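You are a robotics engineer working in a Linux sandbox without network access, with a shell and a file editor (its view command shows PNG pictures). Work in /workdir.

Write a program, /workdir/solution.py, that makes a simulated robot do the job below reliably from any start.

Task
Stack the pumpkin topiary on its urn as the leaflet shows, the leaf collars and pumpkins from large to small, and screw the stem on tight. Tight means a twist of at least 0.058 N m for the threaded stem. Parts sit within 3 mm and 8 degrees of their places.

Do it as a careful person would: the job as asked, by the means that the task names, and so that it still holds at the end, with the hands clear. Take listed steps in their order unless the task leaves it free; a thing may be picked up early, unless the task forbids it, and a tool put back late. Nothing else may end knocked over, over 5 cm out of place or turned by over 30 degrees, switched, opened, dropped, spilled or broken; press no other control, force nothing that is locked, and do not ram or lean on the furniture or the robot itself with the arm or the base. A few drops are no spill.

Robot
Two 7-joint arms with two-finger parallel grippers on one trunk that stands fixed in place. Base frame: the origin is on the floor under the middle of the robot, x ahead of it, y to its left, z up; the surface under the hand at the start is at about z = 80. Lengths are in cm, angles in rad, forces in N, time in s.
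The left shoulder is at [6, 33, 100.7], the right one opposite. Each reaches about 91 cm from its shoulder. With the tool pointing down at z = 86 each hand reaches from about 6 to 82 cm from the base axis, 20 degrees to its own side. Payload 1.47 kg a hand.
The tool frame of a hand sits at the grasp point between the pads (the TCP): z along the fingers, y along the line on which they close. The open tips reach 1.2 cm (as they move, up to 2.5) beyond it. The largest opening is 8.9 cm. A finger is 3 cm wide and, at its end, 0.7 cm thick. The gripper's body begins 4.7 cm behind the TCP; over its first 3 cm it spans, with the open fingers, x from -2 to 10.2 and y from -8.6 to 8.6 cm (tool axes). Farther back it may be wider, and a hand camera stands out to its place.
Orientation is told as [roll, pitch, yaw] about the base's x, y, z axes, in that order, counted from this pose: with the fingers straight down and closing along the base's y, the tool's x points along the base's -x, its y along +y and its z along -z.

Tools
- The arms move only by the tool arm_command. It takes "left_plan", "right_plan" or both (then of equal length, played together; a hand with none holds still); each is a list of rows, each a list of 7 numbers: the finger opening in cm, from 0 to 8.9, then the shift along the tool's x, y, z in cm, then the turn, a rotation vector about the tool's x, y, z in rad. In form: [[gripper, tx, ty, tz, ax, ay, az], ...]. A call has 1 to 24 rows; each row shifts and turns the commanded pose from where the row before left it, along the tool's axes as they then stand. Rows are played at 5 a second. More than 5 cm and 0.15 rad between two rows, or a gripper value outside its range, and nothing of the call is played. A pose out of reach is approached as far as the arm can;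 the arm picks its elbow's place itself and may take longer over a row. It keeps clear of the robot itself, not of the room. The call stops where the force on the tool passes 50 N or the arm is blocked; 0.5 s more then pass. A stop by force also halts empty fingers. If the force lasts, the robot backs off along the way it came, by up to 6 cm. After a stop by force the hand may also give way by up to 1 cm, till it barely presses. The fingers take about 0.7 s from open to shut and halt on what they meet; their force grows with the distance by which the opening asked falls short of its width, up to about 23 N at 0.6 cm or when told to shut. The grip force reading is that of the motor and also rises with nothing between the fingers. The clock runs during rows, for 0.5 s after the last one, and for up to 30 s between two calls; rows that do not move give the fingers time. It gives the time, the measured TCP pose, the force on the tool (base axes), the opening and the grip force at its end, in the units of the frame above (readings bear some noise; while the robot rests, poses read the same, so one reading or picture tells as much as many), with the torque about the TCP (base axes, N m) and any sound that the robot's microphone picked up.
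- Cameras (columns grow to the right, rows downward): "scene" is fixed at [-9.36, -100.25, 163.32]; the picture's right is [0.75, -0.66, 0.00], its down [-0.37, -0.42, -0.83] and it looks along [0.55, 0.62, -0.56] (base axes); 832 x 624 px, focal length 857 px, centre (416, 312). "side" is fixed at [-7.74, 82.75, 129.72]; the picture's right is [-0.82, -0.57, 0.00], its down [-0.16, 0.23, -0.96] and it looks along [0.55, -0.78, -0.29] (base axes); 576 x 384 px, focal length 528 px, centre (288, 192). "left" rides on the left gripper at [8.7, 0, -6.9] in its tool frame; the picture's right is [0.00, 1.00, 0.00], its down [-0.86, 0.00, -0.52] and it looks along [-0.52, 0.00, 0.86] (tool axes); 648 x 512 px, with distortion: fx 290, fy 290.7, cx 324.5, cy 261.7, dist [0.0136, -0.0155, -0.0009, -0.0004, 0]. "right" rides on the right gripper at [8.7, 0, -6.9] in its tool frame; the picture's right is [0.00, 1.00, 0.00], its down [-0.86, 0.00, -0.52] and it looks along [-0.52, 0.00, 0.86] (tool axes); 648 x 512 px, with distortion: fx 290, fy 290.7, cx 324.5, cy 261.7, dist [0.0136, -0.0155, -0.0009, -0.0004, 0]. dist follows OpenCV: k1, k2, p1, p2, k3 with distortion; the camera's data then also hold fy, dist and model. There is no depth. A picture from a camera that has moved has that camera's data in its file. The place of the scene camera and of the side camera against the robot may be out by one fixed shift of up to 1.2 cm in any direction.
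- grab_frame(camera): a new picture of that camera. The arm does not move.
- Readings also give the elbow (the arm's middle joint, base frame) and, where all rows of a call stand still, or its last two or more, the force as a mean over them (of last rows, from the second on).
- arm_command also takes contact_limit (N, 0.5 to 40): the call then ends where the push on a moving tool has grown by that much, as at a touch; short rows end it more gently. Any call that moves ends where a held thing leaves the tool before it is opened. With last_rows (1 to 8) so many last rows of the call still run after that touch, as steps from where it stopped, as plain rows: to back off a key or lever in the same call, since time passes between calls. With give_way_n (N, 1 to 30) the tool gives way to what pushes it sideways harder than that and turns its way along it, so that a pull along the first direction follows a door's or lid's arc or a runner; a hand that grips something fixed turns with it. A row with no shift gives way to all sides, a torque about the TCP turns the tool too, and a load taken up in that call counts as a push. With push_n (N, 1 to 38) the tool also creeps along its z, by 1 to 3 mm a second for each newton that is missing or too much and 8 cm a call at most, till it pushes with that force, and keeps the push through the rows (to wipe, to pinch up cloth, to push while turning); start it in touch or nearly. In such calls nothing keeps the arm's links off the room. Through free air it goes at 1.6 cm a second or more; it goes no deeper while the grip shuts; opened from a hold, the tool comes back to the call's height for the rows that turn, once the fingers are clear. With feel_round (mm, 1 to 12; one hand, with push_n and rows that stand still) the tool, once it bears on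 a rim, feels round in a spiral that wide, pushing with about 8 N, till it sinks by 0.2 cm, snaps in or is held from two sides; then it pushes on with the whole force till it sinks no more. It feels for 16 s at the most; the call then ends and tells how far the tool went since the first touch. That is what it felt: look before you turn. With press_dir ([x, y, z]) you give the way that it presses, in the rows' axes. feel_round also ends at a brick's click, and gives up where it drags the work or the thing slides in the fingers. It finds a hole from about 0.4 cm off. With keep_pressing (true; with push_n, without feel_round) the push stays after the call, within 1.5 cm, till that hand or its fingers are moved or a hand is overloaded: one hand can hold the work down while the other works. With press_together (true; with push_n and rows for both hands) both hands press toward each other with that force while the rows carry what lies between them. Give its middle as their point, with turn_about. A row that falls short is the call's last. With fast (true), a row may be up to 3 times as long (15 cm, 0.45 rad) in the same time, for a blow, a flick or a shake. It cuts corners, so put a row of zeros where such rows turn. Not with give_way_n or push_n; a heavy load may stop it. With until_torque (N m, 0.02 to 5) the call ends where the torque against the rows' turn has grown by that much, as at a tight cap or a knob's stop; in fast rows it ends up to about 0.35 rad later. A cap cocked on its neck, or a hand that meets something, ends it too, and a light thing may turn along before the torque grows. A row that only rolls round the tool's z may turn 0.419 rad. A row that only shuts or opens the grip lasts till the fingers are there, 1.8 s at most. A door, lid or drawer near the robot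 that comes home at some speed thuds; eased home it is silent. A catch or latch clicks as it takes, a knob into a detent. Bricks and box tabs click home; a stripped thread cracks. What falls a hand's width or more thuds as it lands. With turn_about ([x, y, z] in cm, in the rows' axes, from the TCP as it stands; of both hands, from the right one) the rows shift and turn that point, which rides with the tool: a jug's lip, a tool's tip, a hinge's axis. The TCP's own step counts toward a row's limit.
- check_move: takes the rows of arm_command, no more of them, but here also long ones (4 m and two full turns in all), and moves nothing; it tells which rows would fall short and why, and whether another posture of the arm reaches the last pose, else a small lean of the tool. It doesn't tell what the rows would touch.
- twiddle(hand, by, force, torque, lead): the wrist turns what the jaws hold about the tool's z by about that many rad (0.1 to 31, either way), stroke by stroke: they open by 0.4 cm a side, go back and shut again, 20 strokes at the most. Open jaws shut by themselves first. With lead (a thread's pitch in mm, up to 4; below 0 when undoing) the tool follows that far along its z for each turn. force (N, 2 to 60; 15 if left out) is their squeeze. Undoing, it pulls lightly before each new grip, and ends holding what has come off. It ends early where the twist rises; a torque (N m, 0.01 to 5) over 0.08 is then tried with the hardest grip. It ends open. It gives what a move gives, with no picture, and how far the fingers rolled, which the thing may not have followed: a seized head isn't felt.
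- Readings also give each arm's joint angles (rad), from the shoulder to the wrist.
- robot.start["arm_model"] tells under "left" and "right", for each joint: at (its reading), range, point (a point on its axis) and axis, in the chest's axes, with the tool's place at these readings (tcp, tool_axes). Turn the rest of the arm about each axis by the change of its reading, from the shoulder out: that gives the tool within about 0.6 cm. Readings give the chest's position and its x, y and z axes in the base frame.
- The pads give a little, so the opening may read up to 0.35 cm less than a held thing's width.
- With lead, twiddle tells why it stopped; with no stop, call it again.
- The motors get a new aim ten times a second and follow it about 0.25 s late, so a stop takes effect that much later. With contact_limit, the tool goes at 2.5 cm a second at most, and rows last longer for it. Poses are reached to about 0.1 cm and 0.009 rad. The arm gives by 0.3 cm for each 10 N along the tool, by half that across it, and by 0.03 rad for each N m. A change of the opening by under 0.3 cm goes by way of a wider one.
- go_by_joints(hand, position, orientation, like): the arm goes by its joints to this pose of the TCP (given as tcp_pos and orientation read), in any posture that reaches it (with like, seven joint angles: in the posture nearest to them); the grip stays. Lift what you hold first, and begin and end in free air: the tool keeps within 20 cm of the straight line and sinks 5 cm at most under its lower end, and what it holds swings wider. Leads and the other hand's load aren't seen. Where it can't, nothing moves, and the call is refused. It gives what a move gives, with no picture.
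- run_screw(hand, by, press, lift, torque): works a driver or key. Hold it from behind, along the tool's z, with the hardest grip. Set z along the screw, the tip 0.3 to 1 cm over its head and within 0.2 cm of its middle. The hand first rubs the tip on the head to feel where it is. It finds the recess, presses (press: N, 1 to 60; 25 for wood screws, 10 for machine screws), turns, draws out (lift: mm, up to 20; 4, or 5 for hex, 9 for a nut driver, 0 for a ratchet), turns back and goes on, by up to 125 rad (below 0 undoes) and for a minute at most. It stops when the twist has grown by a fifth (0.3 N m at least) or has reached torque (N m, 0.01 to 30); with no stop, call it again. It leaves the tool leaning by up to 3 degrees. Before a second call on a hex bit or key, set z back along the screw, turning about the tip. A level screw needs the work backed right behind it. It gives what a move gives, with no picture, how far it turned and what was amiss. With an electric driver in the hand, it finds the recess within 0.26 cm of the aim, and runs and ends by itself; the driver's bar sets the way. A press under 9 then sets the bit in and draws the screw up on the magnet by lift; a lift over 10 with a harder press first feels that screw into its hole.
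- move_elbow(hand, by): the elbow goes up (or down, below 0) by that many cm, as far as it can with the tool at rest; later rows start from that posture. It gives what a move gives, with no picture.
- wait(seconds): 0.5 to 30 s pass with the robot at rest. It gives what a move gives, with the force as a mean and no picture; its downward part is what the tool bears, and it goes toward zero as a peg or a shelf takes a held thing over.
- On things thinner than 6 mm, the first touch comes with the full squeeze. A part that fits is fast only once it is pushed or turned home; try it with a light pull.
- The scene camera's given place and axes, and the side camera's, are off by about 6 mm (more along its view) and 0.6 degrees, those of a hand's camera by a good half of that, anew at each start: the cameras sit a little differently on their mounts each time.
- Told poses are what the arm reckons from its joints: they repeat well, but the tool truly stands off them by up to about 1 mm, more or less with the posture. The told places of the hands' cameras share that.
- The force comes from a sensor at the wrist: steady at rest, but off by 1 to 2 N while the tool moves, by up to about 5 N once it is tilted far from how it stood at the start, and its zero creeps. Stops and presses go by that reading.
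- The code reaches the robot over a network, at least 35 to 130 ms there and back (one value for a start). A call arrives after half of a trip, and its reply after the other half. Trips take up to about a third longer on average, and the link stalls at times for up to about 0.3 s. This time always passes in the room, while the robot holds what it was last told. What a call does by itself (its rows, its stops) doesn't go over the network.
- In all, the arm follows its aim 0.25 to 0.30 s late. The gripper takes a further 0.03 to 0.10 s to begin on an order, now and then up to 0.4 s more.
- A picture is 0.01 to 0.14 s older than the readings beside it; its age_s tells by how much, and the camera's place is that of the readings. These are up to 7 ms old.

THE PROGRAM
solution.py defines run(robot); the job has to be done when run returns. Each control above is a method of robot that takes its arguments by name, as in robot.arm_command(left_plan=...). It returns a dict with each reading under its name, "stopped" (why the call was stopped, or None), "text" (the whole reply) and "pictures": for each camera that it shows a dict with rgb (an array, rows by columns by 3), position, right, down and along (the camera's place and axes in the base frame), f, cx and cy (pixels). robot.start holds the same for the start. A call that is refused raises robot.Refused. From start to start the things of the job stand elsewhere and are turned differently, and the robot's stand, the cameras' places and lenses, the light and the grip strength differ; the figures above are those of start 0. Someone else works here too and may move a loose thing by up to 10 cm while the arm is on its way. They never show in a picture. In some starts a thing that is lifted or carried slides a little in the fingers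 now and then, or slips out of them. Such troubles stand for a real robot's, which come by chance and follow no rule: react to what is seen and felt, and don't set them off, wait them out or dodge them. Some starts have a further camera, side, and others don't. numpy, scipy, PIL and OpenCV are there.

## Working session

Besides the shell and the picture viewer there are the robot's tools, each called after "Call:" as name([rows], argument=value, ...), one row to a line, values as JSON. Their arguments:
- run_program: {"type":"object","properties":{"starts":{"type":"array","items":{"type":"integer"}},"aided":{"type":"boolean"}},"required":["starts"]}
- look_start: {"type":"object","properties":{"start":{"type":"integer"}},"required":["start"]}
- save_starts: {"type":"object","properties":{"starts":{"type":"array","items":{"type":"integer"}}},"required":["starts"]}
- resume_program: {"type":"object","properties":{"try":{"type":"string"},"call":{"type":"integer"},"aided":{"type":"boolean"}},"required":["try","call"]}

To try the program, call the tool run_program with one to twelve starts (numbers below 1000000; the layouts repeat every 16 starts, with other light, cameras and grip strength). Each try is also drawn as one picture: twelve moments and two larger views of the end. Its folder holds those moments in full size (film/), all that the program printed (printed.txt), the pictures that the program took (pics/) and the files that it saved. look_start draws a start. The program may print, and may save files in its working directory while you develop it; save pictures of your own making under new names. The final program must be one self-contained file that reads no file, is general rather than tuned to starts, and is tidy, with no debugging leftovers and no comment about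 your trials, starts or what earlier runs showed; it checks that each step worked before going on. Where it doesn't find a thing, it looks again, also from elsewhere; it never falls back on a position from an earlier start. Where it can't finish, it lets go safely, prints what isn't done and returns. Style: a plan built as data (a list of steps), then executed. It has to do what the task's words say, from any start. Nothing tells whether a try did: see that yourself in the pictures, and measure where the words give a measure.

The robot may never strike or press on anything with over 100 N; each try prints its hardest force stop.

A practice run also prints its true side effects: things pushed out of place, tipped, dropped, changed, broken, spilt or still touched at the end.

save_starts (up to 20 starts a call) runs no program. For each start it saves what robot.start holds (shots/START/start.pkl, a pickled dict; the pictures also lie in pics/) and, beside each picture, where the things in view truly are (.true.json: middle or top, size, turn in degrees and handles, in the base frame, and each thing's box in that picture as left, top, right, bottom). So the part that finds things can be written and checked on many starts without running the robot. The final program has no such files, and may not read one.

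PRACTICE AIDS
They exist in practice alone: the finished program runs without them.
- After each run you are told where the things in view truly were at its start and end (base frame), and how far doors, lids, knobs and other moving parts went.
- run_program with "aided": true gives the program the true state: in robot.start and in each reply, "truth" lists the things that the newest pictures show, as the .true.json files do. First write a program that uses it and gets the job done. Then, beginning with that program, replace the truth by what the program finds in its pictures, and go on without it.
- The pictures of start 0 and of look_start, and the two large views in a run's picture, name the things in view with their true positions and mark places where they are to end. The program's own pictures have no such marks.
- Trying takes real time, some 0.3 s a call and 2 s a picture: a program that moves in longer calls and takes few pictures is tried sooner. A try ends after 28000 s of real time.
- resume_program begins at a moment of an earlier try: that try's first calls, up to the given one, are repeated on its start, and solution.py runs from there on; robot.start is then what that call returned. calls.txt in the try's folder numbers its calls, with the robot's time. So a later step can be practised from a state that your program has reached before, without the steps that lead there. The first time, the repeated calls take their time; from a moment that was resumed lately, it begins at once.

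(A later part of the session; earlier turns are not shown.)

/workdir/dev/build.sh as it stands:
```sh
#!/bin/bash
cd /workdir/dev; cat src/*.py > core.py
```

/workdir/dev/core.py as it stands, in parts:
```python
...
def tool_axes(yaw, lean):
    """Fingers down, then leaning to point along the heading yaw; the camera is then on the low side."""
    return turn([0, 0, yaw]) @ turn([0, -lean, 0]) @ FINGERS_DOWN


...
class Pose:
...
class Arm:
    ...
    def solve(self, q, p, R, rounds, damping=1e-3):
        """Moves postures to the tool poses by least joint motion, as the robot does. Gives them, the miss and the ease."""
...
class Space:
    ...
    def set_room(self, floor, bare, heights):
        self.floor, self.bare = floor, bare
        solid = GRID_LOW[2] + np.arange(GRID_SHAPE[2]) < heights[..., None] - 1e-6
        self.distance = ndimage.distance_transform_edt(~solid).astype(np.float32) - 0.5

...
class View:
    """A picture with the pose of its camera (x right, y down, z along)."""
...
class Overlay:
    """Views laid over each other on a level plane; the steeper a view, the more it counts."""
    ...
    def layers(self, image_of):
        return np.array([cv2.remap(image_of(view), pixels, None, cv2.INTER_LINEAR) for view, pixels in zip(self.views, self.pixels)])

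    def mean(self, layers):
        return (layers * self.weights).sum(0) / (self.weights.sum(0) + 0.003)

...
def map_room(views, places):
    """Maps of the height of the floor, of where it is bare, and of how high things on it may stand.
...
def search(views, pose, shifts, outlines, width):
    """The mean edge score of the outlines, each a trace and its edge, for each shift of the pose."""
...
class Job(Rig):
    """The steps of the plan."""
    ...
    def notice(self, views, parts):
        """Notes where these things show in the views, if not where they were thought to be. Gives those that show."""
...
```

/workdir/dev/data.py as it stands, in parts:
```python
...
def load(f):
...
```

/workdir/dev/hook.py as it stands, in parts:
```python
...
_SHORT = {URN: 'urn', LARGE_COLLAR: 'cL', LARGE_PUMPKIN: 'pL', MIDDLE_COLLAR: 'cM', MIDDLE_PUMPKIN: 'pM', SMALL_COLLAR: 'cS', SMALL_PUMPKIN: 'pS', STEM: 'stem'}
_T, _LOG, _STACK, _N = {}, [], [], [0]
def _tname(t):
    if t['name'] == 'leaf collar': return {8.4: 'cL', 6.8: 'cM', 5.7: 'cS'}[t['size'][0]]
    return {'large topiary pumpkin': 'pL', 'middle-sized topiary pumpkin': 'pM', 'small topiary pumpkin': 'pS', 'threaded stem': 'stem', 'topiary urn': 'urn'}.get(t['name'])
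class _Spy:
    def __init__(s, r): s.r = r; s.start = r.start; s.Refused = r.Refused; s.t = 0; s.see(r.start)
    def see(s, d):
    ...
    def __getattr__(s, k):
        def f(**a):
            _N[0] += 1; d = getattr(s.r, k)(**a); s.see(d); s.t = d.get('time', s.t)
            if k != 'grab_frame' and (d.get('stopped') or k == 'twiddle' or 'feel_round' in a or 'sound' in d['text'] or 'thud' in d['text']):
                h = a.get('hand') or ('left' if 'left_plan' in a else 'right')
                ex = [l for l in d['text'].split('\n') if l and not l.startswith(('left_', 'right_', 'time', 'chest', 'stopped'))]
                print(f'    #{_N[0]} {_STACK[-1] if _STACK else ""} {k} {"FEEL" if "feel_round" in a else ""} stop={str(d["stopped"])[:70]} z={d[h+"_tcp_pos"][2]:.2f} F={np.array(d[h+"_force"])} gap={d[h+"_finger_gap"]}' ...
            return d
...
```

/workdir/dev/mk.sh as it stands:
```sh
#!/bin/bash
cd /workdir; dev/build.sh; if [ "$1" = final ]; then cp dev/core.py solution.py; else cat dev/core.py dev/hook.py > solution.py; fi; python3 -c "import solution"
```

View /workdir/runs/010_start1/film.png

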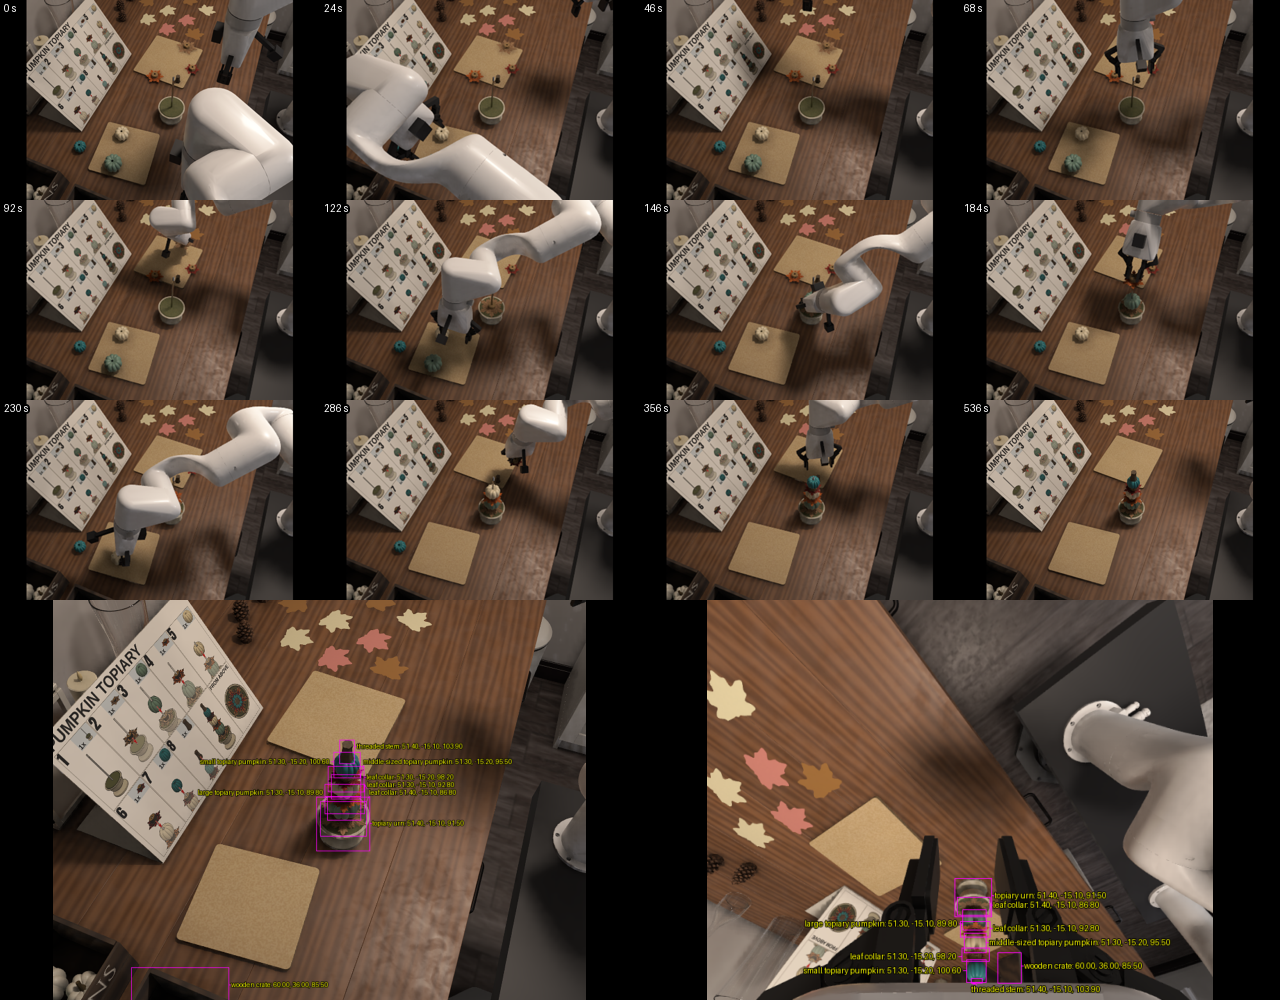

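```bash
cd /workdir && head -22 runs/010_start1/printed.txt | cut -c1-220
```

```text
  #49 measured urn [ 51.33 -15.11  86.  ] tilt 0 fit 0.97 | err [ 0.03  0.09 -5.5 ] tilt 0
  #55 measured cL [ 56.83 -51.03  81.58] tilt 1 fit 1.00 | err [-0.07  0.07 -0.12] tilt 0
  threading_grasp right lean 0.66 cost 2.5+2.7 to [ 50.82 -14.97  89.28] 1.1s
    #59 presence cL 0.64
    #67 HELD cL true-thought [ 0.07 -0.05  0.2 ] in tool [-0.18  0.03 -0.11] tilt 2 gap 2.6; urn true-thought [-0.03 -0.09]
    #72 slide_down arm_command  stop=stopped in row 5 (right hand): the force on the tool changed by as muc z=89.24 F=[-0.7 -0.1 -0.5] gap=2.6 ["right joints allow a turn about the tool's z of: [4.014, -2.094]"]
  #81 measured pL [62.32 10.85 83.17] tilt 1 fit 0.62 | err [0.02 0.05 0.07] tilt 0
  threading_grasp right lean 0.66 cost 2.5+3.3 to [ 51.28 -14.9   90.68] 1.2s
    #85 presence pL 0.98
    #92 HELD pL true-thought [ 0.1  -0.03 -0.06] in tool [-0.04  0.05  0.11] tilt 0 gap 5.87; urn true-thought [-0.03 -0.09]
    #97 slide_down arm_command  stop=stopped in row 4 (right hand): the force on the tool changed by as muc z=90.68 F=[ 0.1 -1.5  0. ] gap=5.87 ["right joints allow a turn about the tool's z of: [4.189, -1.92]"]
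  #108 measured cM [ 63.99 -30.02  81.58] tilt 0 fit 1.00 | err [-0.01  0.08 -0.12] tilt 0
  threading_grasp right lean 0.66 cost 2.6+1.9 to [ 50.82 -14.97  95.28] 1.1s
    #113 presence cM 0.89
    #121 HELD cM true-thought [0.05 0.01 0.09] in tool [-0.06 -0.05 -0.06] tilt 0 gap 2.55; urn true-thought [-0.03 -0.09]
    #126 slide_down arm_command  stop=stopped in row 5 (right hand): the force on the tool changed by as muc z=95.20 F=[-1.   0.1  0.8] gap=2.55 ["right joints allow a turn about the tool's z of: [1.745, -4.189]"]
  #137 measured pM [64.5  -0.25 82.87] tilt 1 fit 0.68 | err [-0.   -0.05  0.07] tilt 0
  threading_grasp right lean 0.66 cost 2.6+2.0 to [ 51.67 -15.45  96.72] 1.0s
    #142 presence pM 0.00
Trouble with the middle pumpkin: the middle pumpkin is no longer there
  #153 measured pM [65.85 -2.16 80.92] tilt 63 fit 0.29 | err [  4.25 -10.46  -1.88] tilt 0
  #160 measured pM [61.56  8.31 82.82] tilt 0 fit 0.62 | err [-0.04  0.01  0.02] tilt 0
```

```bash
cd /workdir && python3 - <<'E'
p='dev/hook.py'; s=open(p).read()
s=s.replace("_T, _LOG, _STACK, _N = {}, [], [], [0]\n","""_T, _LOG, _STACK, _N = {}, [], [], [0]
_print = print
def print(*a):
    with open('debug.txt', 'a') as f: _print(*a, file=f)
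    if str(a[0]).startswith(('Stopped', 'The topiary', 'sim time')): _print(*a)
""")
s=s.replace("""if l and not l.startswith(('left_', 'right_', 'time', 'chest', 'stopped'))]""","""if l and not l.startswith(('left_', 'right_', 'time', 'chest', 'stopped', 'left joints', 'right joints'))]""")
s=s.replace("""stop={str(d["stopped"])[:70]}""","""stop={str(d["stopped"]).replace("the force on the tool changed by as much as", "LIMIT")[:110]}""")
open(p,'w').write(s)
E
dev/mk.sh
```

```text
(no output)
```

Call:
run_program(starts=[0,2,3,4,5,6], aided=true)

```text
start 0: the program ran to its end; ended at 668 s after 443 calls; force stops 0; side effects: none; picture: runs/011_start0/film.png
truly, at the start (base frame, cm): topiary urn middle [65.2, -15.4, 91.5], turned -13.0 degrees; leaf collar middle [73.6, -47.1, 81.5], turned -179.0 degrees; large topiary pumpkin middle [49.2, -12.4, 82.2], turned -58.0 degrees; leaf collar middle [46.5, -28.4, 81.0], turned -119.0 degrees; middle-sized topiary pumpkin middle [65.9, 1.8, 82.8], turned 168.0 degrees; leaf collar middle [54.0, -47.7, 81.7], turned 73.0 degrees; small topiary pumpkin middle [50.2, 13.9, 82.5], turned 78.0 degrees; threaded stem middle [46.2, -4.4, 81.7], turned 113.0 degrees; topiary pumpkin board middle [58.4, 10.9, 80.4], turned -88.0 degrees; mini pumpkin middle [51.7, 33.0, 83.6], turned 118.0 degrees; mini pumpkin middle [58.0, 34.5, 83.6], turned -5.0 degrees; topiary collar board middle [61.0, -35.9, 80.4], turned -90.0 degrees
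truly, at the end (base frame, cm): topiary urn middle [65.2, -15.4, 91.5], turned -13.0 degrees; leaf collar middle [65.1, -15.4, 86.8], turned -130.0 degrees; large topiary pumpkin middle [65.2, -15.5, 89.8], turned -74.0 degrees; leaf collar middle [65.2, -15.4, 92.8], turned -161.0 degrees; middle-sized topiary pumpkin middle [65.3, -15.4, 95.5], turned 154.0 degrees; leaf collar middle [65.2, -15.4, 98.2], turned 104.0 degrees; small topiary pumpkin middle [65.2, -15.4, 100.6], turned 37.0 degrees; threaded stem middle [48.0, -15.0, 81.7], turned -172.0 degrees; middle bench drawer middle [40.7, -14.0, 66.9], slid to 0.0 (shut 0.0, open 36.0); topiary collar board middle [61.0, -35.9, 80.4], turned -90.0 degrees; topiary pumpkin board middle [58.4, 10.9, 80.4], turned -88.0 degrees; topiary leaflet middle [84.1, -8.1, 93.3], turned -90.0 degrees; tall foam gourd middle [57.0, 41.7, 87.5], turned -76.0 degrees; wooden crate middle [55.0, 41.0, 85.5], turned 0.0 degrees; mini pumpkin middle [51.7, 33.0, 83.6], turned 118.0 degrees; mini pumpkin middle [58.0, 34.5, 83.6], turned -5.0 degrees
truly, parts that move: lantern door turns from 0 (shut) to 120 (open) degrees: 0 at the start, 0 to 0 on the way, 0 at the end; middle bench drawer slides from 0 (shut) to 360 (open) mm: 0 at the start, 0 to 0 on the way, 0 at the end
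Stopped: the stem could not be fitted. Not done: screw the stem on tight; take the hands away
sim time 667.5 calls 443 pics 93 cpu 60

start 2: the program ran to its end; ended at 1592 s after 1056 calls; force stops 0; side effects: none; picture: runs/011_start2/film.png
truly, at the start (base frame, cm): topiary urn middle [54.9, -14.8, 91.5], turned -149.0 degrees; leaf collar middle [65.8, -53.2, 81.5], turned 140.0 degrees; large topiary pumpkin middle [69.5, -4.2, 82.7], turned -4.0 degrees; leaf collar middle [55.6, -32.1, 81.7], turned 12.0 degrees; middle-sized topiary pumpkin middle [81.8, 15.2, 81.9], turned 176.0 degrees; leaf collar middle [52.8, -54.3, 81.5], turned 76.0 degrees; small topiary pumpkin middle [62.5, 13.4, 82.5], turned 97.0 degrees; threaded stem middle [52.8, -0.8, 80.9], turned -90.0 degrees; mini pumpkin middle [56.7, 28.0, 83.6], turned 118.0 degrees; topiary pumpkin board middle [64.7, 6.3, 80.4], turned -88.0 degrees; mini pumpkin middle [63.0, 29.5, 83.6], turned -5.0 degrees; wooden crate middle [60.0, 36.0, 85.5], turned 0.0 degrees; tall foam gourd middle [62.0, 36.7, 87.5], turned -76.0 degrees
truly, at the end (base frame, cm): topiary urn middle [54.9, -14.8, 91.5], turned -149.0 degrees; leaf collar middle [55.0, -14.8, 86.8], turned 178.0 degrees; large topiary pumpkin middle [55.0, -14.7, 89.8], turned -51.0 degrees; leaf collar middle [54.9, -14.8, 92.8], turned 42.0 degrees; middle-sized topiary pumpkin middle [81.8, 15.2, 81.9], turned 176.0 degrees; leaf collar middle [52.8, -54.4, 81.5], turned 76.0 degrees; small topiary pumpkin middle [62.5, 13.4, 82.5], turned 97.0 degrees; threaded stem middle [52.8, -0.8, 80.9], turned -90.0 degrees; middle bench drawer middle [45.7, -19.0, 66.9], slid to 0.0 (shut 0.0, open 36.0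); topiary pumpkin board middle [64.7, 6.4, 80.4], turned -88.0 degrees; topiary collar board middle [61.0, -40.7, 80.4], turned -86.0 degrees; tall foam gourd middle [62.0, 36.7, 87.5], turned -76.0 degrees; wooden crate middle [60.0, 36.0, 85.5], turned 0.0 degrees; mini pumpkin middle [56.7, 28.0, 83.6], turned 118.0 degrees
truly, parts that move: middle bench drawer slides from 0 (shut) to 360 (open) mm: 0 at the start, 0 to 0 on the way, 0 at the end; right bench drawer slides from 0 (shut) to 360 (open) mm: 0 at the start, 0 to 0 on the way, 0 at the end; lantern door turns from 0 (shut) to 120 (open) degrees: 0 at the start, 0 to 0 on the way, 0 at the end
Stopped: the middle pumpkin could not be fitted. Not done: stack the middle pumpkin; stack the small leaf collar; stack the small pumpkin; screw the stem on tight; take the hands away
sim time 1592.0 calls 1056 pics 215 cpu 83

start 3: the program ran to its end; ended at 602 s after 409 calls; force stops 0; side effects: none; picture: runs/011_start3/film.png
truly, at the start (base frame, cm): topiary urn middle [70.2, -13.7, 91.5], turned 180.0 degrees; leaf collar middle [75.2, -42.2, 81.7], turned 111.0 degrees; large topiary pumpkin middle [56.0, -15.0, 82.2], turned -37.0 degrees; leaf collar middle [68.7, -24.1, 80.8], turned -81.0 degrees; middle-sized topiary pumpkin middle [48.6, 4.1, 81.9], turned 161.0 degrees; leaf collar middle [58.4, -51.1, 81.7], turned -168.0 degrees; small topiary pumpkin middle [57.0, -25.2, 81.6], turned -130.0 degrees; threaded stem middle [65.1, -36.1, 82.6], turned -19.0 degrees; topiary pumpkin board middle [66.5, 6.6, 80.4], turned -95.0 degrees; fabric maple leaf middle [61.5, -61.3, 80.0], its own corners [[65.6, -59.9, 80.0], [57.8, -58.9, 80.0], [56.9, -63.3,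 80.0], [65.4, -64.4, 80.0]], 100% lying open; mini pumpkin middle [61.7, 28.0, 83.6], turned 118.0 degrees; fabric maple leaf middle [60.9, -80.8, 80.0], its own corners [[65.2, -80.9, 80.0], [58.3, -77.2, 80.0], [55.9, -81.0, 80.0], [63.5, -85.0, 80.0]], 100% lying open
truly, at the end (base frame, cm): topiary urn middle [70.2, -13.6, 91.5], turned 180.0 degrees; leaf collar middle [70.1, -13.6, 86.8], turned 138.0 degrees; large topiary pumpkin middle [70.1, -13.7, 89.8], turned -18.0 degrees; leaf collar middle [70.2, -13.6, 92.8], turned -51.0 degrees; middle-sized topiary pumpkin middle [70.3, -13.7, 95.5], turned -108.0 degrees; leaf collar middle [70.2, -13.6, 98.2], turned 176.0 degrees; small topiary pumpkin middle [70.2, -13.6, 100.6], turned -173.0 degrees; threaded stem middle [50.0, -39.9, 81.7], turned 0.0 degrees; topiary collar board middle [69.0, -40.5, 80.4], turned -90.0 degrees; fabric maple leaf middle [61.5, -61.3, 80.0], its own corners [[65.6, -59.9, 80.0], [57.8, -58.9, 80.0], [56.9, -63.3, 80.0], [65.4, -64.4, 80.0]], 100% lying open; middle bench drawer middle [50.7, -19.0, 66.9], slid to 0.0 (shut 0.0, open 36.0); fabric maple leaf middle [75.2, -60.2, 80.0], its own corners [[76.9, -64.2, 80.0], [77.3, -56.4, 80.0], [72.9, -55.8, 80.0], [72.4, -64.3, 80.0]], 100% lying open; fabric maple leaf middle [68.2, -70.1, 80.0], its own corners [[68.4, -74.5, 80.0], [71.6, -67.2, 80.0], [67.6, -65.1, 80.0], [64.2, -73.0, 80.0]], 100% lying open; fabric maple leaf middle [60.9, -80.8, 80.0], its own corners [[65.2, -80.9, 80.0], [58.3, -77.2, 80.0], [55.9, -81.0, 80.0], [63.5, -85.0, 80.0]], 100% lying open; fabric maple leaf middle [86.7, -63.5, 80.0], its own corners [[88.8, -67.4, 80.0], [88.5, -59.5, 80.0], [84.0, -59.4, 80.0], [84.3, -67.9, 80.0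]], 100% lying open
truly, parts that move: middle bench drawer slides from 0 (shut) to 360 (open) mm: 0 at the start, 0 to 0 on the way, 0 at the end; lantern door turns from 0 (shut) to 120 (open) degrees: 0 at the start, 0 to 0 on the way, 0 at the end; left bench drawer slides from 0 (shut) to 360 (open) mm: 0 at the start, 0 to 0 on the way, 0 at the end; right bench drawer slides from 0 (shut) to 360 (open) mm: 0 at the start, 0 to 0 on the way, 0 at the end
Stopped: the stem could not be fitted. Not done: screw the stem on tight; take the hands away
sim time 602.5 calls 409 pics 81 cpu 52

start 4: the program ran to its end; ended at 315 s after 222 calls; force stops 0; side effects: none; picture: runs/011_start4/film.png
truly, at the start (base frame, cm): topiary urn middle [56.9, -15.9, 91.5], turned 88.0 degrees; leaf collar middle [59.1, -33.4, 81.7], turned -59.0 degrees; large topiary pumpkin middle [44.8, -2.8, 82.2], turned -175.0 degrees; leaf collar middle [46.6, -30.0, 81.5], turned -69.0 degrees; middle-sized topiary pumpkin middle [71.8, 12.7, 82.3], turned -122.0 degrees; leaf collar middle [53.6, -54.1, 81.7], turned -101.0 degrees; small topiary pumpkin middle [46.5, -19.9, 81.6], turned -143.0 degrees; threaded stem middle [68.5, -18.8, 81.7], turned 117.0 degrees; mini pumpkin middle [51.7, 28.0, 83.6], turned 118.0 degrees; topiary pumpkin board middle [60.5, 8.0, 80.4], turned -88.0 degrees; mini pumpkin middle [58.0, 29.5, 83.6], turned -5.0 degrees; wooden crate middle [55.0, 36.0, 85.5], turned 0.0 degrees; tall foam gourd middle [57.0, 36.7, 87.5], turned -76.0 degrees
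truly, at the end (base frame, cm): topiary urn middle [56.9, -15.9, 91.5], turned 88.0 degrees; leaf collar middle [57.0, -15.9, 86.8], turned -55.0 degrees; large topiary pumpkin middle [57.0, -15.8, 89.8], turned 155.0 degrees; leaf collar middle [56.9, -15.8, 92.8], turned -54.0 degrees; middle-sized topiary pumpkin middle [71.8, 12.7, 82.3], turned -122.0 degrees; leaf collar middle [53.6, -54.1, 81.7], turned -101.0 degrees; small topiary pumpkin middle [46.5, -19.9, 81.6], turned -143.0 degrees; threaded stem middle [68.5, -18.8, 81.7], turned 117.0 degrees; mini pumpkin middle [72.7, 28.0, 83.6], turned -47.0 degrees; mini pumpkin middle [79.0, 29.5, 83.6], turned 141.0 degrees; tall foam gourd middle [78.0, 36.7, 87.5], turned 134.0 degrees; wooden crate middle [76.0, 36.0, 85.5], turned 0.0 degrees; mini pumpkin middle [58.0, 29.5, 83.6], turned -5.0 degrees; tall foam gourd middle [57.0, 36.7, 87.5], turned -76.0 degrees; tall foam gourd middle [74.0, 44.2, 87.5], turned 39.0 degrees; wooden crate middle [55.0, 36.0, 85.5], turned 0.0 degrees
truly, parts that move: lantern door turns from 0 (shut) to 120 (open) degrees: 0 at the start, 0 to 0 on the way, 0 at the end; middle bench drawer slides from 0 (shut) to 360 (open) mm: 0 at the start, 0 to 0 on the way, 0 at the end; left bench drawer slides from 0 (shut) to 360 (open) mm: 0 at the start, 0 to 0 on the way, 0 at the end
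Stopped: the middle pumpkin could not be fitted. Not done: stack the middle pumpkin; stack the small leaf collar; stack the small pumpkin; screw the stem on tight; take the hands away
sim time 314.6 calls 222 pics 54 cpu 27

start 5: the program ran to its end; ended at 375 s after 245 calls; force stops 0; side effects: none; picture: runs/011_start5/film.png
truly, at the start (base frame, cm): topiary urn middle [48.5, -12.6, 91.5], turned 34.0 degrees; leaf collar middle [61.3, -50.7, 81.7], turned -22.0 degrees; large topiary pumpkin middle [47.8, 13.1, 83.1], turned -20.0 degrees; leaf collar middle [63.0, -21.9, 80.8], turned 9.0 degrees; middle-sized topiary pumpkin middle [66.3, -10.1, 81.9], turned -8.0 degrees; leaf collar middle [48.4, -42.3, 81.7], turned 97.0 degrees; small topiary pumpkin middle [44.2, -0.9, 82.1], turned 62.0 degrees; threaded stem middle [58.0, -41.3, 82.6], turned -12.0 degrees; mini pumpkin middle [51.7, 28.0, 83.6], turned 118.0 degrees; topiary pumpkin board middle [57.5, 6.8, 80.4], turned -81.0 degrees; mini pumpkin middle [58.0, 29.5, 83.6], turned -5.0 degrees; topiary collar board middle [58.7, -42.1, 80.4], turned -95.0 degrees; wooden crate middle [55.0, 36.0, 85.5], turned 0.0 degrees; tall foam gourd middle [57.0, 36.7, 87.5], turned -76.0 degrees; middle bench drawer middle [40.7, -19.0, 66.9], slid to 0.0 (shut 0.0, open 36.0)
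truly, at the end (base frame, cm): topiary urn middle [48.5, -12.6, 91.5], turned 34.0 degrees; leaf collar middle [48.6, -12.6, 86.8], turned 7.0 degrees; large topiary pumpkin middle [48.6, -12.5, 89.8], turned -64.0 degrees; leaf collar middle [48.6, -12.6, 92.8], turned 40.0 degrees; middle-sized topiary pumpkin middle [66.3, -10.1, 81.9], turned -8.0 degrees; leaf collar middle [48.4, -42.3, 81.7], turned 97.0 degrees; small topiary pumpkin middle [44.2, -0.9, 82.1], turned 62.0 degrees; threaded stem middle [58.0, -41.3, 82.6], turned -12.0 degrees; topiary leaflet middle [83.7, -17.4, 93.3], turned -90.0 degrees; topiary pumpkin board middle [57.5, 6.8, 80.4], turned -81.0 degrees; topiary collar board middle [58.7, -42.1, 80.4], turned -95.0 degrees; lantern door middle [96.1, -3.2, 92.6], turned to 0.0 degrees (shut 0.0, open 120.0); middle bench drawer middle [40.7, -19.0, 66.9], slid to 0.0 (shut 0.0, open 36.0); tall foam gourd middle [57.0, 36.7, 87.5], turned -76.0 degrees; wooden crate middle [55.0, 36.0, 85.5], turned 0.0 degrees; mini pumpkin middle [51.7, 28.0, 83.6], turned 118.0 degrees
truly, parts that move: middle bench drawer slides from 0 (shut) to 360 (open) mm: 0 at the start, 0 to 0 on the way, 0 at the end; lantern door turns from 0 (shut) to 120 (open) degrees: 0 at the start, 0 to 0 on the way, 0 at the end
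Stopped: the middle pumpkin could not be fitted. Not done: stack the middle pumpkin; stack the small leaf collar; stack the small pumpkin; screw the stem on tight; take the hands away
sim time 375.2 calls 245 pics 58 cpu 35

start 6: the program ran to its end; ended at 630 s after 413 calls; force stops 0; side effects: none; picture: runs/011_start6/film.png
truly, at the start (base frame, cm): topiary urn middle [65.8, -14.0, 91.5], turned -89.0 degrees; leaf collar middle [63.2, -52.0, 81.5], turned 49.0 degrees; large topiary pumpkin middle [54.8, -21.0, 82.2], turned -50.0 degrees; leaf collar middle [61.8, -35.8, 81.7], turned -22.0 degrees; middle-sized topiary pumpkin middle [58.3, 10.6, 82.8], turned 12.0 degrees; leaf collar middle [46.8, -53.6, 81.1], turned -143.0 degrees; small topiary pumpkin middle [45.2, -6.4, 81.6], turned -41.0 degrees; threaded stem middle [51.2, -38.9, 82.6], turned 169.0 degrees; mini pumpkin middle [51.7, 28.0, 83.6], turned 118.0 degrees; topiary pumpkin board middle [59.2, 4.2, 80.4], turned -101.0 degrees; mini pumpkin middle [58.0, 29.5, 83.6], turned -5.0 degrees; topiary collar board middle [57.9, -39.3, 80.4], turned -88.0 degrees; tall foam gourd middle [57.0, 36.7, 87.5], turned -76.0 degrees; wooden crate middle [55.0, 36.0, 85.5], turned 0.0 degrees
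truly, at the end (base frame, cm): topiary urn middle [65.8, -14.0, 91.5], turned -89.0 degrees; leaf collar middle [65.7, -14.0, 86.8], turned 75.0 degrees; large topiary pumpkin middle [65.7, -14.0, 89.8], turned -35.0 degrees; leaf collar middle [65.7, -14.1, 92.8], turned 8.0 degrees; middle-sized topiary pumpkin middle [65.7, -14.0, 95.5], turned -33.0 degrees; leaf collar middle [65.7, -14.0, 98.2], turned -57.0 degrees; small topiary pumpkin middle [65.7, -14.0, 100.6], turned -44.0 degrees; threaded stem middle [52.1, -35.0, 82.6], turned -125.0 degrees; topiary collar board middle [57.9, -39.3, 80.4], turned -88.0 degrees; fabric maple leaf middle [51.5, -61.3, 80.0], its own corners [[55.6, -59.9, 80.0], [47.8, -58.9, 80.0], [46.9, -63.3, 80.0], [55.4, -64.4, 80.0]], 100% lying open; fabric maple leaf middle [65.2, -60.2, 80.0], its own corners [[66.9, -64.2, 80.0], [67.3, -56.4, 80.0], [62.9, -55.8, 80.0], [62.4, -64.3, 80.0]], 100% lying open; middle bench drawer middle [40.7, -19.0, 66.9], slid to 0.0 (shut 0.0, open 36.0); topiary leaflet middle [82.1, -15.8, 93.3], turned -90.0 degrees; fabric maple leaf middle [58.2, -70.1, 80.0], its own corners [[58.4, -74.5, 80.0], [61.6, -67.2, 80.0], [57.6, -65.1, 80.0], [54.2, -73.0, 80.0]], 100% lying open; fabric maple leaf middle [76.7, -63.5, 80.0], its own corners [[78.8, -67.4, 80.0], [78.5, -59.5, 80.0], [74.0, -59.4, 80.0], [74.3, -67.9, 80.0]], 100% lying open; tall foam gourd middle [57.0, 36.7, 87.5], turned -76.0 degrees
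truly, parts that move: lantern door turns from 0 (shut) to 120 (open) degrees: 0 at the start, 0 to 0 on the way, 0 at the end; middle bench drawer slides from 0 (shut) to 360 (open) mm: 0 at the start, 0 to 0 on the way, 0 at the end
Stopped: the stem could not be fitted. Not done: screw the stem on tight; take the hands away
sim time 629.6 calls 413 pics 81 cpu 52
```

```bash
cd /workdir; for s in 0 3 6; do echo == $s; grep -n "stem" runs/011_start$s/debug.txt | head -3 | cut -c1-200; grep -A8 -m1 "measured stem" runs/011_start$s/debug.txt | cut -c1-200; done; for s in 2 4 5; do echo == $s;  grep -A9 -m1 "measured pM" runs/011_start$s/debug.txt | cut -c1-200; done
```

```text
== 0
50:  #288 measured stem [46.24 -4.36 81.67] tilt 1 fit 0.95 | err [ 0.04  0.04 -0.03] tilt 0
53:    #291 presence stem 0.81
55:  #309 measured stem [ 54.95 -30.06  82.58] tilt 0 fit 0.86 | err [ 0.05  0.04 -0.02] tilt 0
  #288 measured stem [46.24 -4.36 81.67] tilt 1 fit 0.95 | err [ 0.04  0.04 -0.03] tilt 0
  threading_grasp None 0.2s
  moving_grasp right lean 0.0 cost 1.9+1.7 to [ 55.  -30.   84.5] 1.7s
    #291 presence stem 0.81
    #300 set_down arm_command  stop=stopped in row 6 (right hand): LIMIT was asked; the commanded pose now lies on the row's line, as far along as z=84.54 F=[-0.3  0.4  0.4] gap=1.56 []
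  #309 measured stem [ 54.95 -30.06  82.58] tilt 0 fit 0.86 | err [ 0.05  0.04 -0.02] tilt 0
  threading_grasp None 0.2s
  moving_grasp right lean 0.0 cost 1.7+1.8 to [ 41.  -32.   83.6] 1.5s
    #312 presence stem 0.65
== 3
41:  #256 measured stem [ 65.16 -36.09  82.68] tilt 0 fit 0.80 | err [0.06 0.01 0.08] tilt 0
44:    #259 presence stem 0.38
46:  #276 measured stem [ 48.08 -25.99  81.74] tilt 0 fit 0.87 | err [0.08 0.01 0.04] tilt 0
  #256 measured stem [ 65.16 -36.09  82.68] tilt 0 fit 0.80 | err [0.06 0.01 0.08] tilt 0
  threading_grasp None 0.0s
  moving_grasp right lean 0.0 cost 1.7+1.8 to [ 48.  -26.   83.6] 1.3s
    #259 presence stem 0.38
    #267 set_down arm_command  stop=stopped in row 7 (right hand): LIMIT was asked; the commanded pose now lies on the row's line, as far along as z=83.63 F=[0.5 0.2 0. ] gap=1.6 []
  #276 measured stem [ 48.08 -25.99  81.74] tilt 0 fit 0.87 | err [0.08 0.01 0.04] tilt 0
  threading_grasp None 0.0s
  moving_grasp right lean 0.0 cost 1.8+1.8 to [ 41.  -14.   83.6] 1.5s
    #279 presence stem 0.71
== 6
40:  #260 measured stem [ 51.13 -38.85  82.59] tilt 0 fit 0.77 | err [-0.07 -0.05 -0.01] tilt 0
43:    #263 presence stem 0.97
45:  #280 measured stem [ 48.06 -22.1   81.69] tilt 0 fit 0.96 | err [-0.14 -0.   -0.01] tilt 0
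  #260 measured stem [ 51.13 -38.85  82.59] tilt 0 fit 0.77 | err [-0.07 -0.05 -0.01] tilt 0
  threading_grasp None 0.2s
  moving_grasp right lean 0.0 cost 1.7+1.9 to [ 48.  -22.   83.6] 1.3s
    #263 presence stem 0.97
    #271 set_down arm_command  stop=stopped in row 8 (right hand): LIMIT was asked; the commanded pose now lies on the row's line, as far along as z=83.60 F=[-0.3 -0.1  0.4] gap=1.56 []
  #280 measured stem [ 48.06 -22.1   81.69] tilt 0 fit 0.96 | err [-0.14 -0.   -0.01] tilt 0
  threading_grasp None 0.2s
  moving_grasp right lean 0.0 cost 1.8+1.7 to [ 52.  -35.   84.5] 1.5s
    #283 presence stem 0.91
== 2
  #1041 measured pM [ 53.61 -17.5   84.57] tilt 90 fit 0.57 | err [-28.19 -32.7    2.67] tilt 180
  moving_grasp None 0.1s
Trouble with the middle pumpkin: no way to take the middle pumpkin
  #1048 measured pM [ 52.92 -16.32  82.75] tilt 65 fit 0.52 | err [-28.88 -31.52   0.85] tilt 180
  moving_grasp None 0.0s
Trouble with the middle pumpkin: no way to take the middle pumpkin
  #1055 measured pM [ 52.25 -14.57  83.26] tilt 74 fit 0.58 | err [-29.55 -29.77   1.36] tilt 180
  moving_grasp None 0.0s
Trouble with the middle pumpkin: no way to take the middle pumpkin
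Stopped: the middle pumpkin could not be fitted. Not done: stack the middle pumpkin; stack the small leaf collar; stack the small pumpkin; screw the stem on tight; take the hands away
== 4
  #165 measured pM [71.79 12.57 82.41] tilt 31 fit 0.79 | err [-0.01 -0.13  0.11] tilt 29
  moving_grasp None 0.3s
Trouble with the middle pumpkin: no way to take the middle pumpkin
  #173 measured pM [71.8  12.56 82.42] tilt 31 fit 0.75 | err [ 0.   -0.14  0.12] tilt 29
  moving_grasp None 0.3s
Trouble with the middle pumpkin: no way to take the middle pumpkin
  #181 measured pM [71.78 12.55 82.45] tilt 31 fit 0.75 | err [-0.02 -0.15  0.15] tilt 29
  moving_grasp None 0.3s
Trouble with the middle pumpkin: no way to take the middle pumpkin
  #189 measured pM [71.78 12.55 82.49] tilt 31 fit 0.77 | err [-0.02 -0.15  0.19] tilt 29
== 5
  #136 measured pM [ 66.3  -10.14  81.92] tilt 1 fit 0.76 | err [-0.   -0.04  0.02] tilt 0
  threading_grasp right lean 0.55 cost 2.3+2.7 to [ 48.91 -12.81  96.73] 1.4s
    #141 presence pM 0.20
Trouble with the middle pumpkin: the middle pumpkin is no longer there
  #151 measured pM [ 66.3  -10.16  81.9 ] tilt 1 fit 0.72 | err [ 0.   -0.06  0.  ] tilt 0
  threading_grasp right lean 0.55 cost 2.3+2.7 to [ 48.91 -12.81  96.73] 1.2s
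    #155 presence pM 0.17
Trouble with the middle pumpkin: the middle pumpkin is no longer there
  #165 measured pM [ 66.28 -10.13  81.84] tilt 1 fit 0.72 | err [-0.02 -0.03 -0.06] tilt 0
  threading_grasp right lean 0.55 cost 2.3+2.7 to [ 48.91 -12.81  96.73] 1.4s
```

```bash
cd /workdir && grep -h HELD runs/011_start*/debug.txt | sed 's/.*HELD//; s/true-thought.*in tool//' | cut -c1-110; grep -h "FEEL\|thud" runs/011_start*/debug.txt | cut -c1-200
```

```text
 cL  [-0.03 -0.05 -0.02] tilt 0 gap 2.57; urn true-thought [-0.03 -0.02]
 pL  [-0.   -0.1   0.13] tilt 0 gap 5.81; urn true-thought [-0.03 -0.02]
 cM  [-0.09 -0.11 -0.1 ] tilt 0 gap 2.61; urn true-thought [-0.03 -0.02]
 pM  [ 0.   -0.07  0.02] tilt 1 gap 4.95; urn true-thought [-0.03 -0.02]
 cS  [-0.02 -0.05 -0.15] tilt 0 gap 2.57; urn true-thought [-0.03 -0.02]
 pS  [ 0.04 -0.05  0.06] tilt 0 gap 4.1; urn true-thought [-0.03 -0.02]
 cL  [-0.06 -0.02 -0.05] tilt 1 gap 2.58; urn true-thought [-0.03  0.02]
 pL  [-0.01 -0.01  0.09] tilt 1 gap 5.85; urn true-thought [-0.03  0.02]
 cM  [-0.1  -0.08 -0.05] tilt 0 gap 2.55; urn true-thought [-0.03  0.02]
 cL  [ 0.09 -0.02 -0.04] tilt 1 gap 2.55; urn true-thought [-0.06 -0.08]
 pL  [0.26 0.05 0.08] tilt 3 gap 5.75; urn true-thought [-0.06 -0.08]
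 cM  [-0.08  0.04 -0.07] tilt 1 gap 2.55; urn true-thought [-0.06  0.02]
 pM  [ 0.02 -0.01  0.09] tilt 0 gap 4.95; urn true-thought [-0.06  0.02]
 cS  [-0.04  0.04 -0.1 ] tilt 1 gap 2.55; urn true-thought [-0.06  0.02]
 pS  [0.08 0.01 0.2 ] tilt 0 gap 4.08; urn true-thought [-0.06  0.02]
 cL  [ 0.03 -0.02 -0.17] tilt 1 gap 2.6; urn true-thought [ 0.03 -0.04]
 pL  [ 0.03 -0.    0.01] tilt 1 gap 5.85; urn true-thought [ 0.03 -0.04]
 cM  [-0.23 -0.07 -0.09] tilt 0 gap 2.55; urn true-thought [ 0.03 -0.04]
 cL  [-0.17  0.01 -0.09] tilt 2 gap 2.56; urn true-thought [-0.08  0.01]
 pL  [ 0.   -0.   -0.04] tilt 1 gap 5.76; urn true-thought [-0.08  0.01]
 cM  [-0.07  0.05 -0.14] tilt 3 gap 2.59; urn true-thought [-0.08  0.01]
 cL  [-0.12  0.02 -0.16] tilt 1 gap 2.55; urn true-thought [ 0.13 -0.03]
 pL  [-0.14  0.01  0.03] tilt 0 gap 5.85; urn true-thought [ 0.13 -0.03]
 cM  [-0.18 -0.02  0.01] tilt 0 gap 2.55; urn true-thought [ 0.13 -0.03]
 pM  [-0.1   0.03  0.08] tilt 0 gap 4.9; urn true-thought [ 0.13 -0.03]
 cS  [-0.15 -0.04 -0.17] tilt 2 gap 2.58; urn true-thought [ 0.13 -0.03]
 pS  [-0.01 -0.03  0.01] tilt 0 gap 4.07; urn true-thought [ 0.13 -0.03]
    #125 thread arm_command FEEL stop=None z=98.52 F=[0.  0.4 0. ] gap=2.59 []
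```

```bash
cd /workdir && cat > dev/t_reach.py <<'E'
import sys,pickle,json,glob; sys.path.insert(0,'dev')
import numpy as np, core as C
np.set_printoptions(precision=2,suppress=True,linewidth=200)
class R:
    class Refused(Exception): pass
for st in range(16):
    r=R(); r.start=pickle.load(open(f'shots/{st}/start.pkl','rb'))
    T=[t for f in glob.glob(f'shots/{st}/pics/*.true.json') for t in (lambda d: d if isinstance(d,list) else d['things'])(json.load(open(f)))]
    u=[t for t in T if t['name']=='topiary urn'][0]['centre']
    j=C.Job(r); h=j.hands['right']
    out=[]
    for lean in (0,0.05,0.1,0.2,0.3):
        zs=np.arange(98,125,0.25); yaw=np.arctan2(u[1]+33,u[0]-6)
        P=np.array([[u[0],u[1],z] for z in zs]); RR=np.tile(C.tool_axes(yaw,lean),(len(zs),1,1))
        q=np.tile(h.arm.rest,(len(zs),1)); q[:]=[yaw,0.6,0,1.8,0,1.2,-3]
        q,miss,ease=h.arm.solve(q,P,RR,60)
        ok=miss<1e-3
        out.append(f'{zs[ok].max() if ok.any() else 0:.1f}/{zs[ok&(ease>.06)].max() if (ok&(ease>.06)).any() else 0:.1f}')
    print(st,u[:2],'%.1f'%np.hypot(u[0]-6,u[1]+33),h.arm.points[0],out)
print(h.arm.limits.T); print(h.arm.points, h.arm.tool.p)
E
python3 dev/t_reach.py
```

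```text
0 [65.2, -15.4] 61.8 [  6.   -33.   100.69] ['111.8/111.2', '114.0/113.2', '116.0/115.5', '120.0/119.5', '123.8/123.2']
1 [51.3, -15.2] 48.7 [  6.   -33.02 100.7 ] ['124.8/124.8', '124.8/124.8', '124.8/124.8', '124.8/124.8', '124.8/124.8']
2 [54.9, -14.8] 52.2 [  6.01 -33.   100.7 ] ['123.0/122.8', '124.8/124.2', '124.8/124.8', '124.8/124.8', '124.8/124.8']
3 [70.2, -13.7] 67.0 [  6.  -33.  100.7] ['102.0/101.2', '105.0/104.2', '107.8/107.2', '113.0/112.2', '117.5/117.0']
4 [56.9, -15.9] 53.7 [  6.   -33.01 100.69] ['121.5/121.2', '123.2/122.8', '124.8/124.5', '124.8/124.8', '124.8/124.8']
5 [48.5, -12.6] 47.1 [  6.01 -32.99 100.71] ['124.8/124.8', '124.8/124.8', '124.8/124.8', '124.8/124.8', '124.8/124.8']
6 [65.8, -14.0] 62.7 [  6.   -33.   100.69] ['110.2/109.5', '112.5/112.0', '114.8/114.0', '118.8/118.2', '122.8/122.2']
7 [66.7, -2.6] 67.9 [  6.   -32.99 100.71] ['100.0/99.2', '103.2/102.5', '106.2/105.5', '111.5/111.0', '116.2/115.8']
8 [63.9, -10.7] 62.0 [  6.01 -33.   100.69] ['111.2/110.8', '113.5/113.0', '115.8/115.0', '119.8/119.2', '123.5/123.0']
9 [60.3, -21.8] 55.4 [  5.99 -33.   100.69] ['119.8/119.2', '121.5/121.0', '123.2/122.8', '124.8/124.8', '124.8/124.8']
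10 [58.2, -16.8] 54.7 [  5.99 -33.01 100.7 ] ['120.5/120.2', '122.2/121.8', '124.0/123.5', '124.8/124.8', '124.8/124.8']
11 [63.0, -13.1] 60.4 [  5.97 -33.01 100.69] ['113.8/113.2', '115.8/115.2', '117.8/117.2', '121.5/121.0', '124.8/124.8']
12 [67.5, 1.9] 70.7 [  6.   -33.   100.71] ['0.0/0.0', '0.0/0.0', '99.8/99.0', '106.2/105.8', '111.8/111.2']
13 [46.8, -4.8] 49.6 [  6.   -32.97 100.7 ] ['124.8/124.8', '124.8/124.8', '124.8/124.8', '124.8/124.8', '124.8/124.8']
14 [62.7, -7.8] 62.0 [  6.   -32.99 100.7 ] ['111.2/110.8', '113.5/113.0', '115.5/115.0', '119.8/119.2', '123.5/123.0']
15 [59.4, -0.1] 62.7 [  6.  -33.  100.7] ['110.2/109.5', '112.5/112.0', '114.8/114.2', '118.8/118.2', '122.8/122.2']
[[-3.05 -2.02 -3.05 -0.05 -3.05 -1.66 -3.05]
 [ 3.05  2.06  3.05  3.16  3.05  3.11  3.05]]
[[  6.   -33.   100.7 ]
 [  6.   -33.   100.7 ]
 [  1.13 -38.05 129.15]
 [  5.19 -34.96 130.39]
 [ 31.81 -14.79 141.23]
 [ 31.81 -14.79 141.23]
 [ 37.84 -10.16 131.53]] [ 37.85 -10.18 116.55]
```

```bash
cd /workdir
cat > dev/off.py <<'E'
import sys,pickle,re; sys.path.insert(0,'/workdir/dev')
import numpy as np, cv2, core as C
np.set_printoptions(precision=2,suppress=True,linewidth=200)
PN={'urn':C.URN,'cL':C.LARGE_COLLAR,'pL':C.LARGE_PUMPKIN,'cM':C.MIDDLE_COLLAR,'pM':C.MIDDLE_PUMPKIN,'cS':C.SMALL_COLLAR,'pS':C.SMALL_PUMPKIN,'stem':C.STEM}
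NP={v:k for k,v in PN.items()}
class R:
    class Refused(Exception): pass
class Run:
    def __init__(s,run):
        s.run=run; s.L=pickle.load(open(f'/workdir/runs/{run}/log.pkl','rb')); s.start=int(re.search(r'start(\d+)',run).group(1))
        s.cal={}
        for e in s.L:
            if e['mount'] and e['tone'] is not None: s.cal[e['cam']]=(C.Pose(*e['mount']),e['tone'])
    def view(s,e):
        p=dict(e['pic']); p['rgb']=cv2.imdecode(p['rgb'],1); m,t=s.cal[e['cam']]
        return C.View(p,m,t,e['gap'])
    def pick(s,pat): return [e for e in s.L if re.search(pat,e['tag'])]
    def job(s,n=None):
        r=R(); r.start=dict(pickle.load(open(f'/workdir/shots/{s.start%16}/start.pkl','rb')))
        j=C.Job(r)
        for k,h in j.hands.items():
            h.mount,h.board_tone=s.cal[k]; r.start[k+'_joint angles']=[-0.01,-0.71,-0.24,2.12,-0.16,1.71,-2.46]
        s.sv=[s.view(e) for e in s.pick('^survey')]
        j.notice(s.sv,j.loose)
        j.space.set_room(*C.map_room(s.sv,{p:x.p for p,x in j.space.poses.items()}))
        if n:
            e=[e for e in s.L if e['n']>=n][0]; j.space.poses={PN[k]:C.Pose(*v) for k,v in e['poses'].items()}
        return j
def sheet(ims,name='dev/v.jpg',cols=4,size=None):
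    import os
    if os.path.exists(name): os.remove(name)
    ims=[cv2.resize(np.clip(i,0,255).astype(np.uint8),size or ims[0].shape[1::-1],interpolation=cv2.INTER_AREA if size and size[0]<i.shape[1] else cv2.INTER_CUBIC) for i in ims]
    while len(ims)%cols: ims.append(0*ims[0])
    cv2.imwrite(name,np.vstack([np.hstack(ims[i:i+cols]) for i in range(0,len(ims),cols)])[...,::-1],[1,88])
def room_picture(j,sv):
    ov=C.Overlay(sv,80.5); im=np.dstack([ov.mean(ov.layers(lambda v:np.ascontiguousarray(v.rgb[...,k]))) for k in range(3)])
    im=np.clip(im*1.3,0,255).astype(np.uint8); im=cv2.resize(im,None,fx=2,fy=2)
    for m,col in ((j.space.floor>80.1,(0,255,0)),(j.space.distance[:,:,2]<0,(255,0,0)),(j.space.distance[:,:,17]<0,(255,0,255)),(j.space.bare,(0,200,255))):
        m=cv2.resize(m.astype(np.uint8),im.shape[1::-1],interpolation=cv2.INTER_NEAREST)
        cv2.drawContours(im,cv2.findContours(m,cv2.RETR_LIST,cv2.CHAIN_APPROX_NONE)[0],-1,col,1)
    return im[::-1,::-1]
E
python3 - <<'E'
import sys; sys.path.insert(0,'dev')
from off import *
ims=[]
for run in ('011_start2','011_start4'):
    r=Run(run); j=r.job(); ims.append(room_picture(j,r.sv))
    print({NP[k]:v.p for k,v in j.space.poses.items()})
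sheet(ims,cols=1)
E
```

```text
{'urn': array([ 55.  , -14.75,  86.  ]), 'cL': array([ 66. , -53.5,  81.5]), 'pL': array([69.75, -4.25, 82.3 ]), 'cM': array([ 55.5 , -32.25,  82.3 ]), 'pM': array([81.5, 15. , 82.3]), 'cS': array([ 52.75, -54.5 ,  81.5 ]), 'pS': array([62.5, 13.5, 82.3]), 'stem': array([53.75,  0.  , 81.5 ])}
{'urn': array([ 56.75, -16.  ,  86.  ]), 'cL': array([ 59. , -33.5,  82.3]), 'pL': array([44.5, -3. , 82.3]), 'cM': array([ 46.5, -30. ,  81.5]), 'pM': array([71.25, 12.5 , 83.4 ]), 'cS': array([ 53.5, -54. ,  82.3]), 'pS': array([ 46.25, -20.  ,  82.3 ]), 'stem': array([ 68.  , -18.75,  81.5 ])}
```

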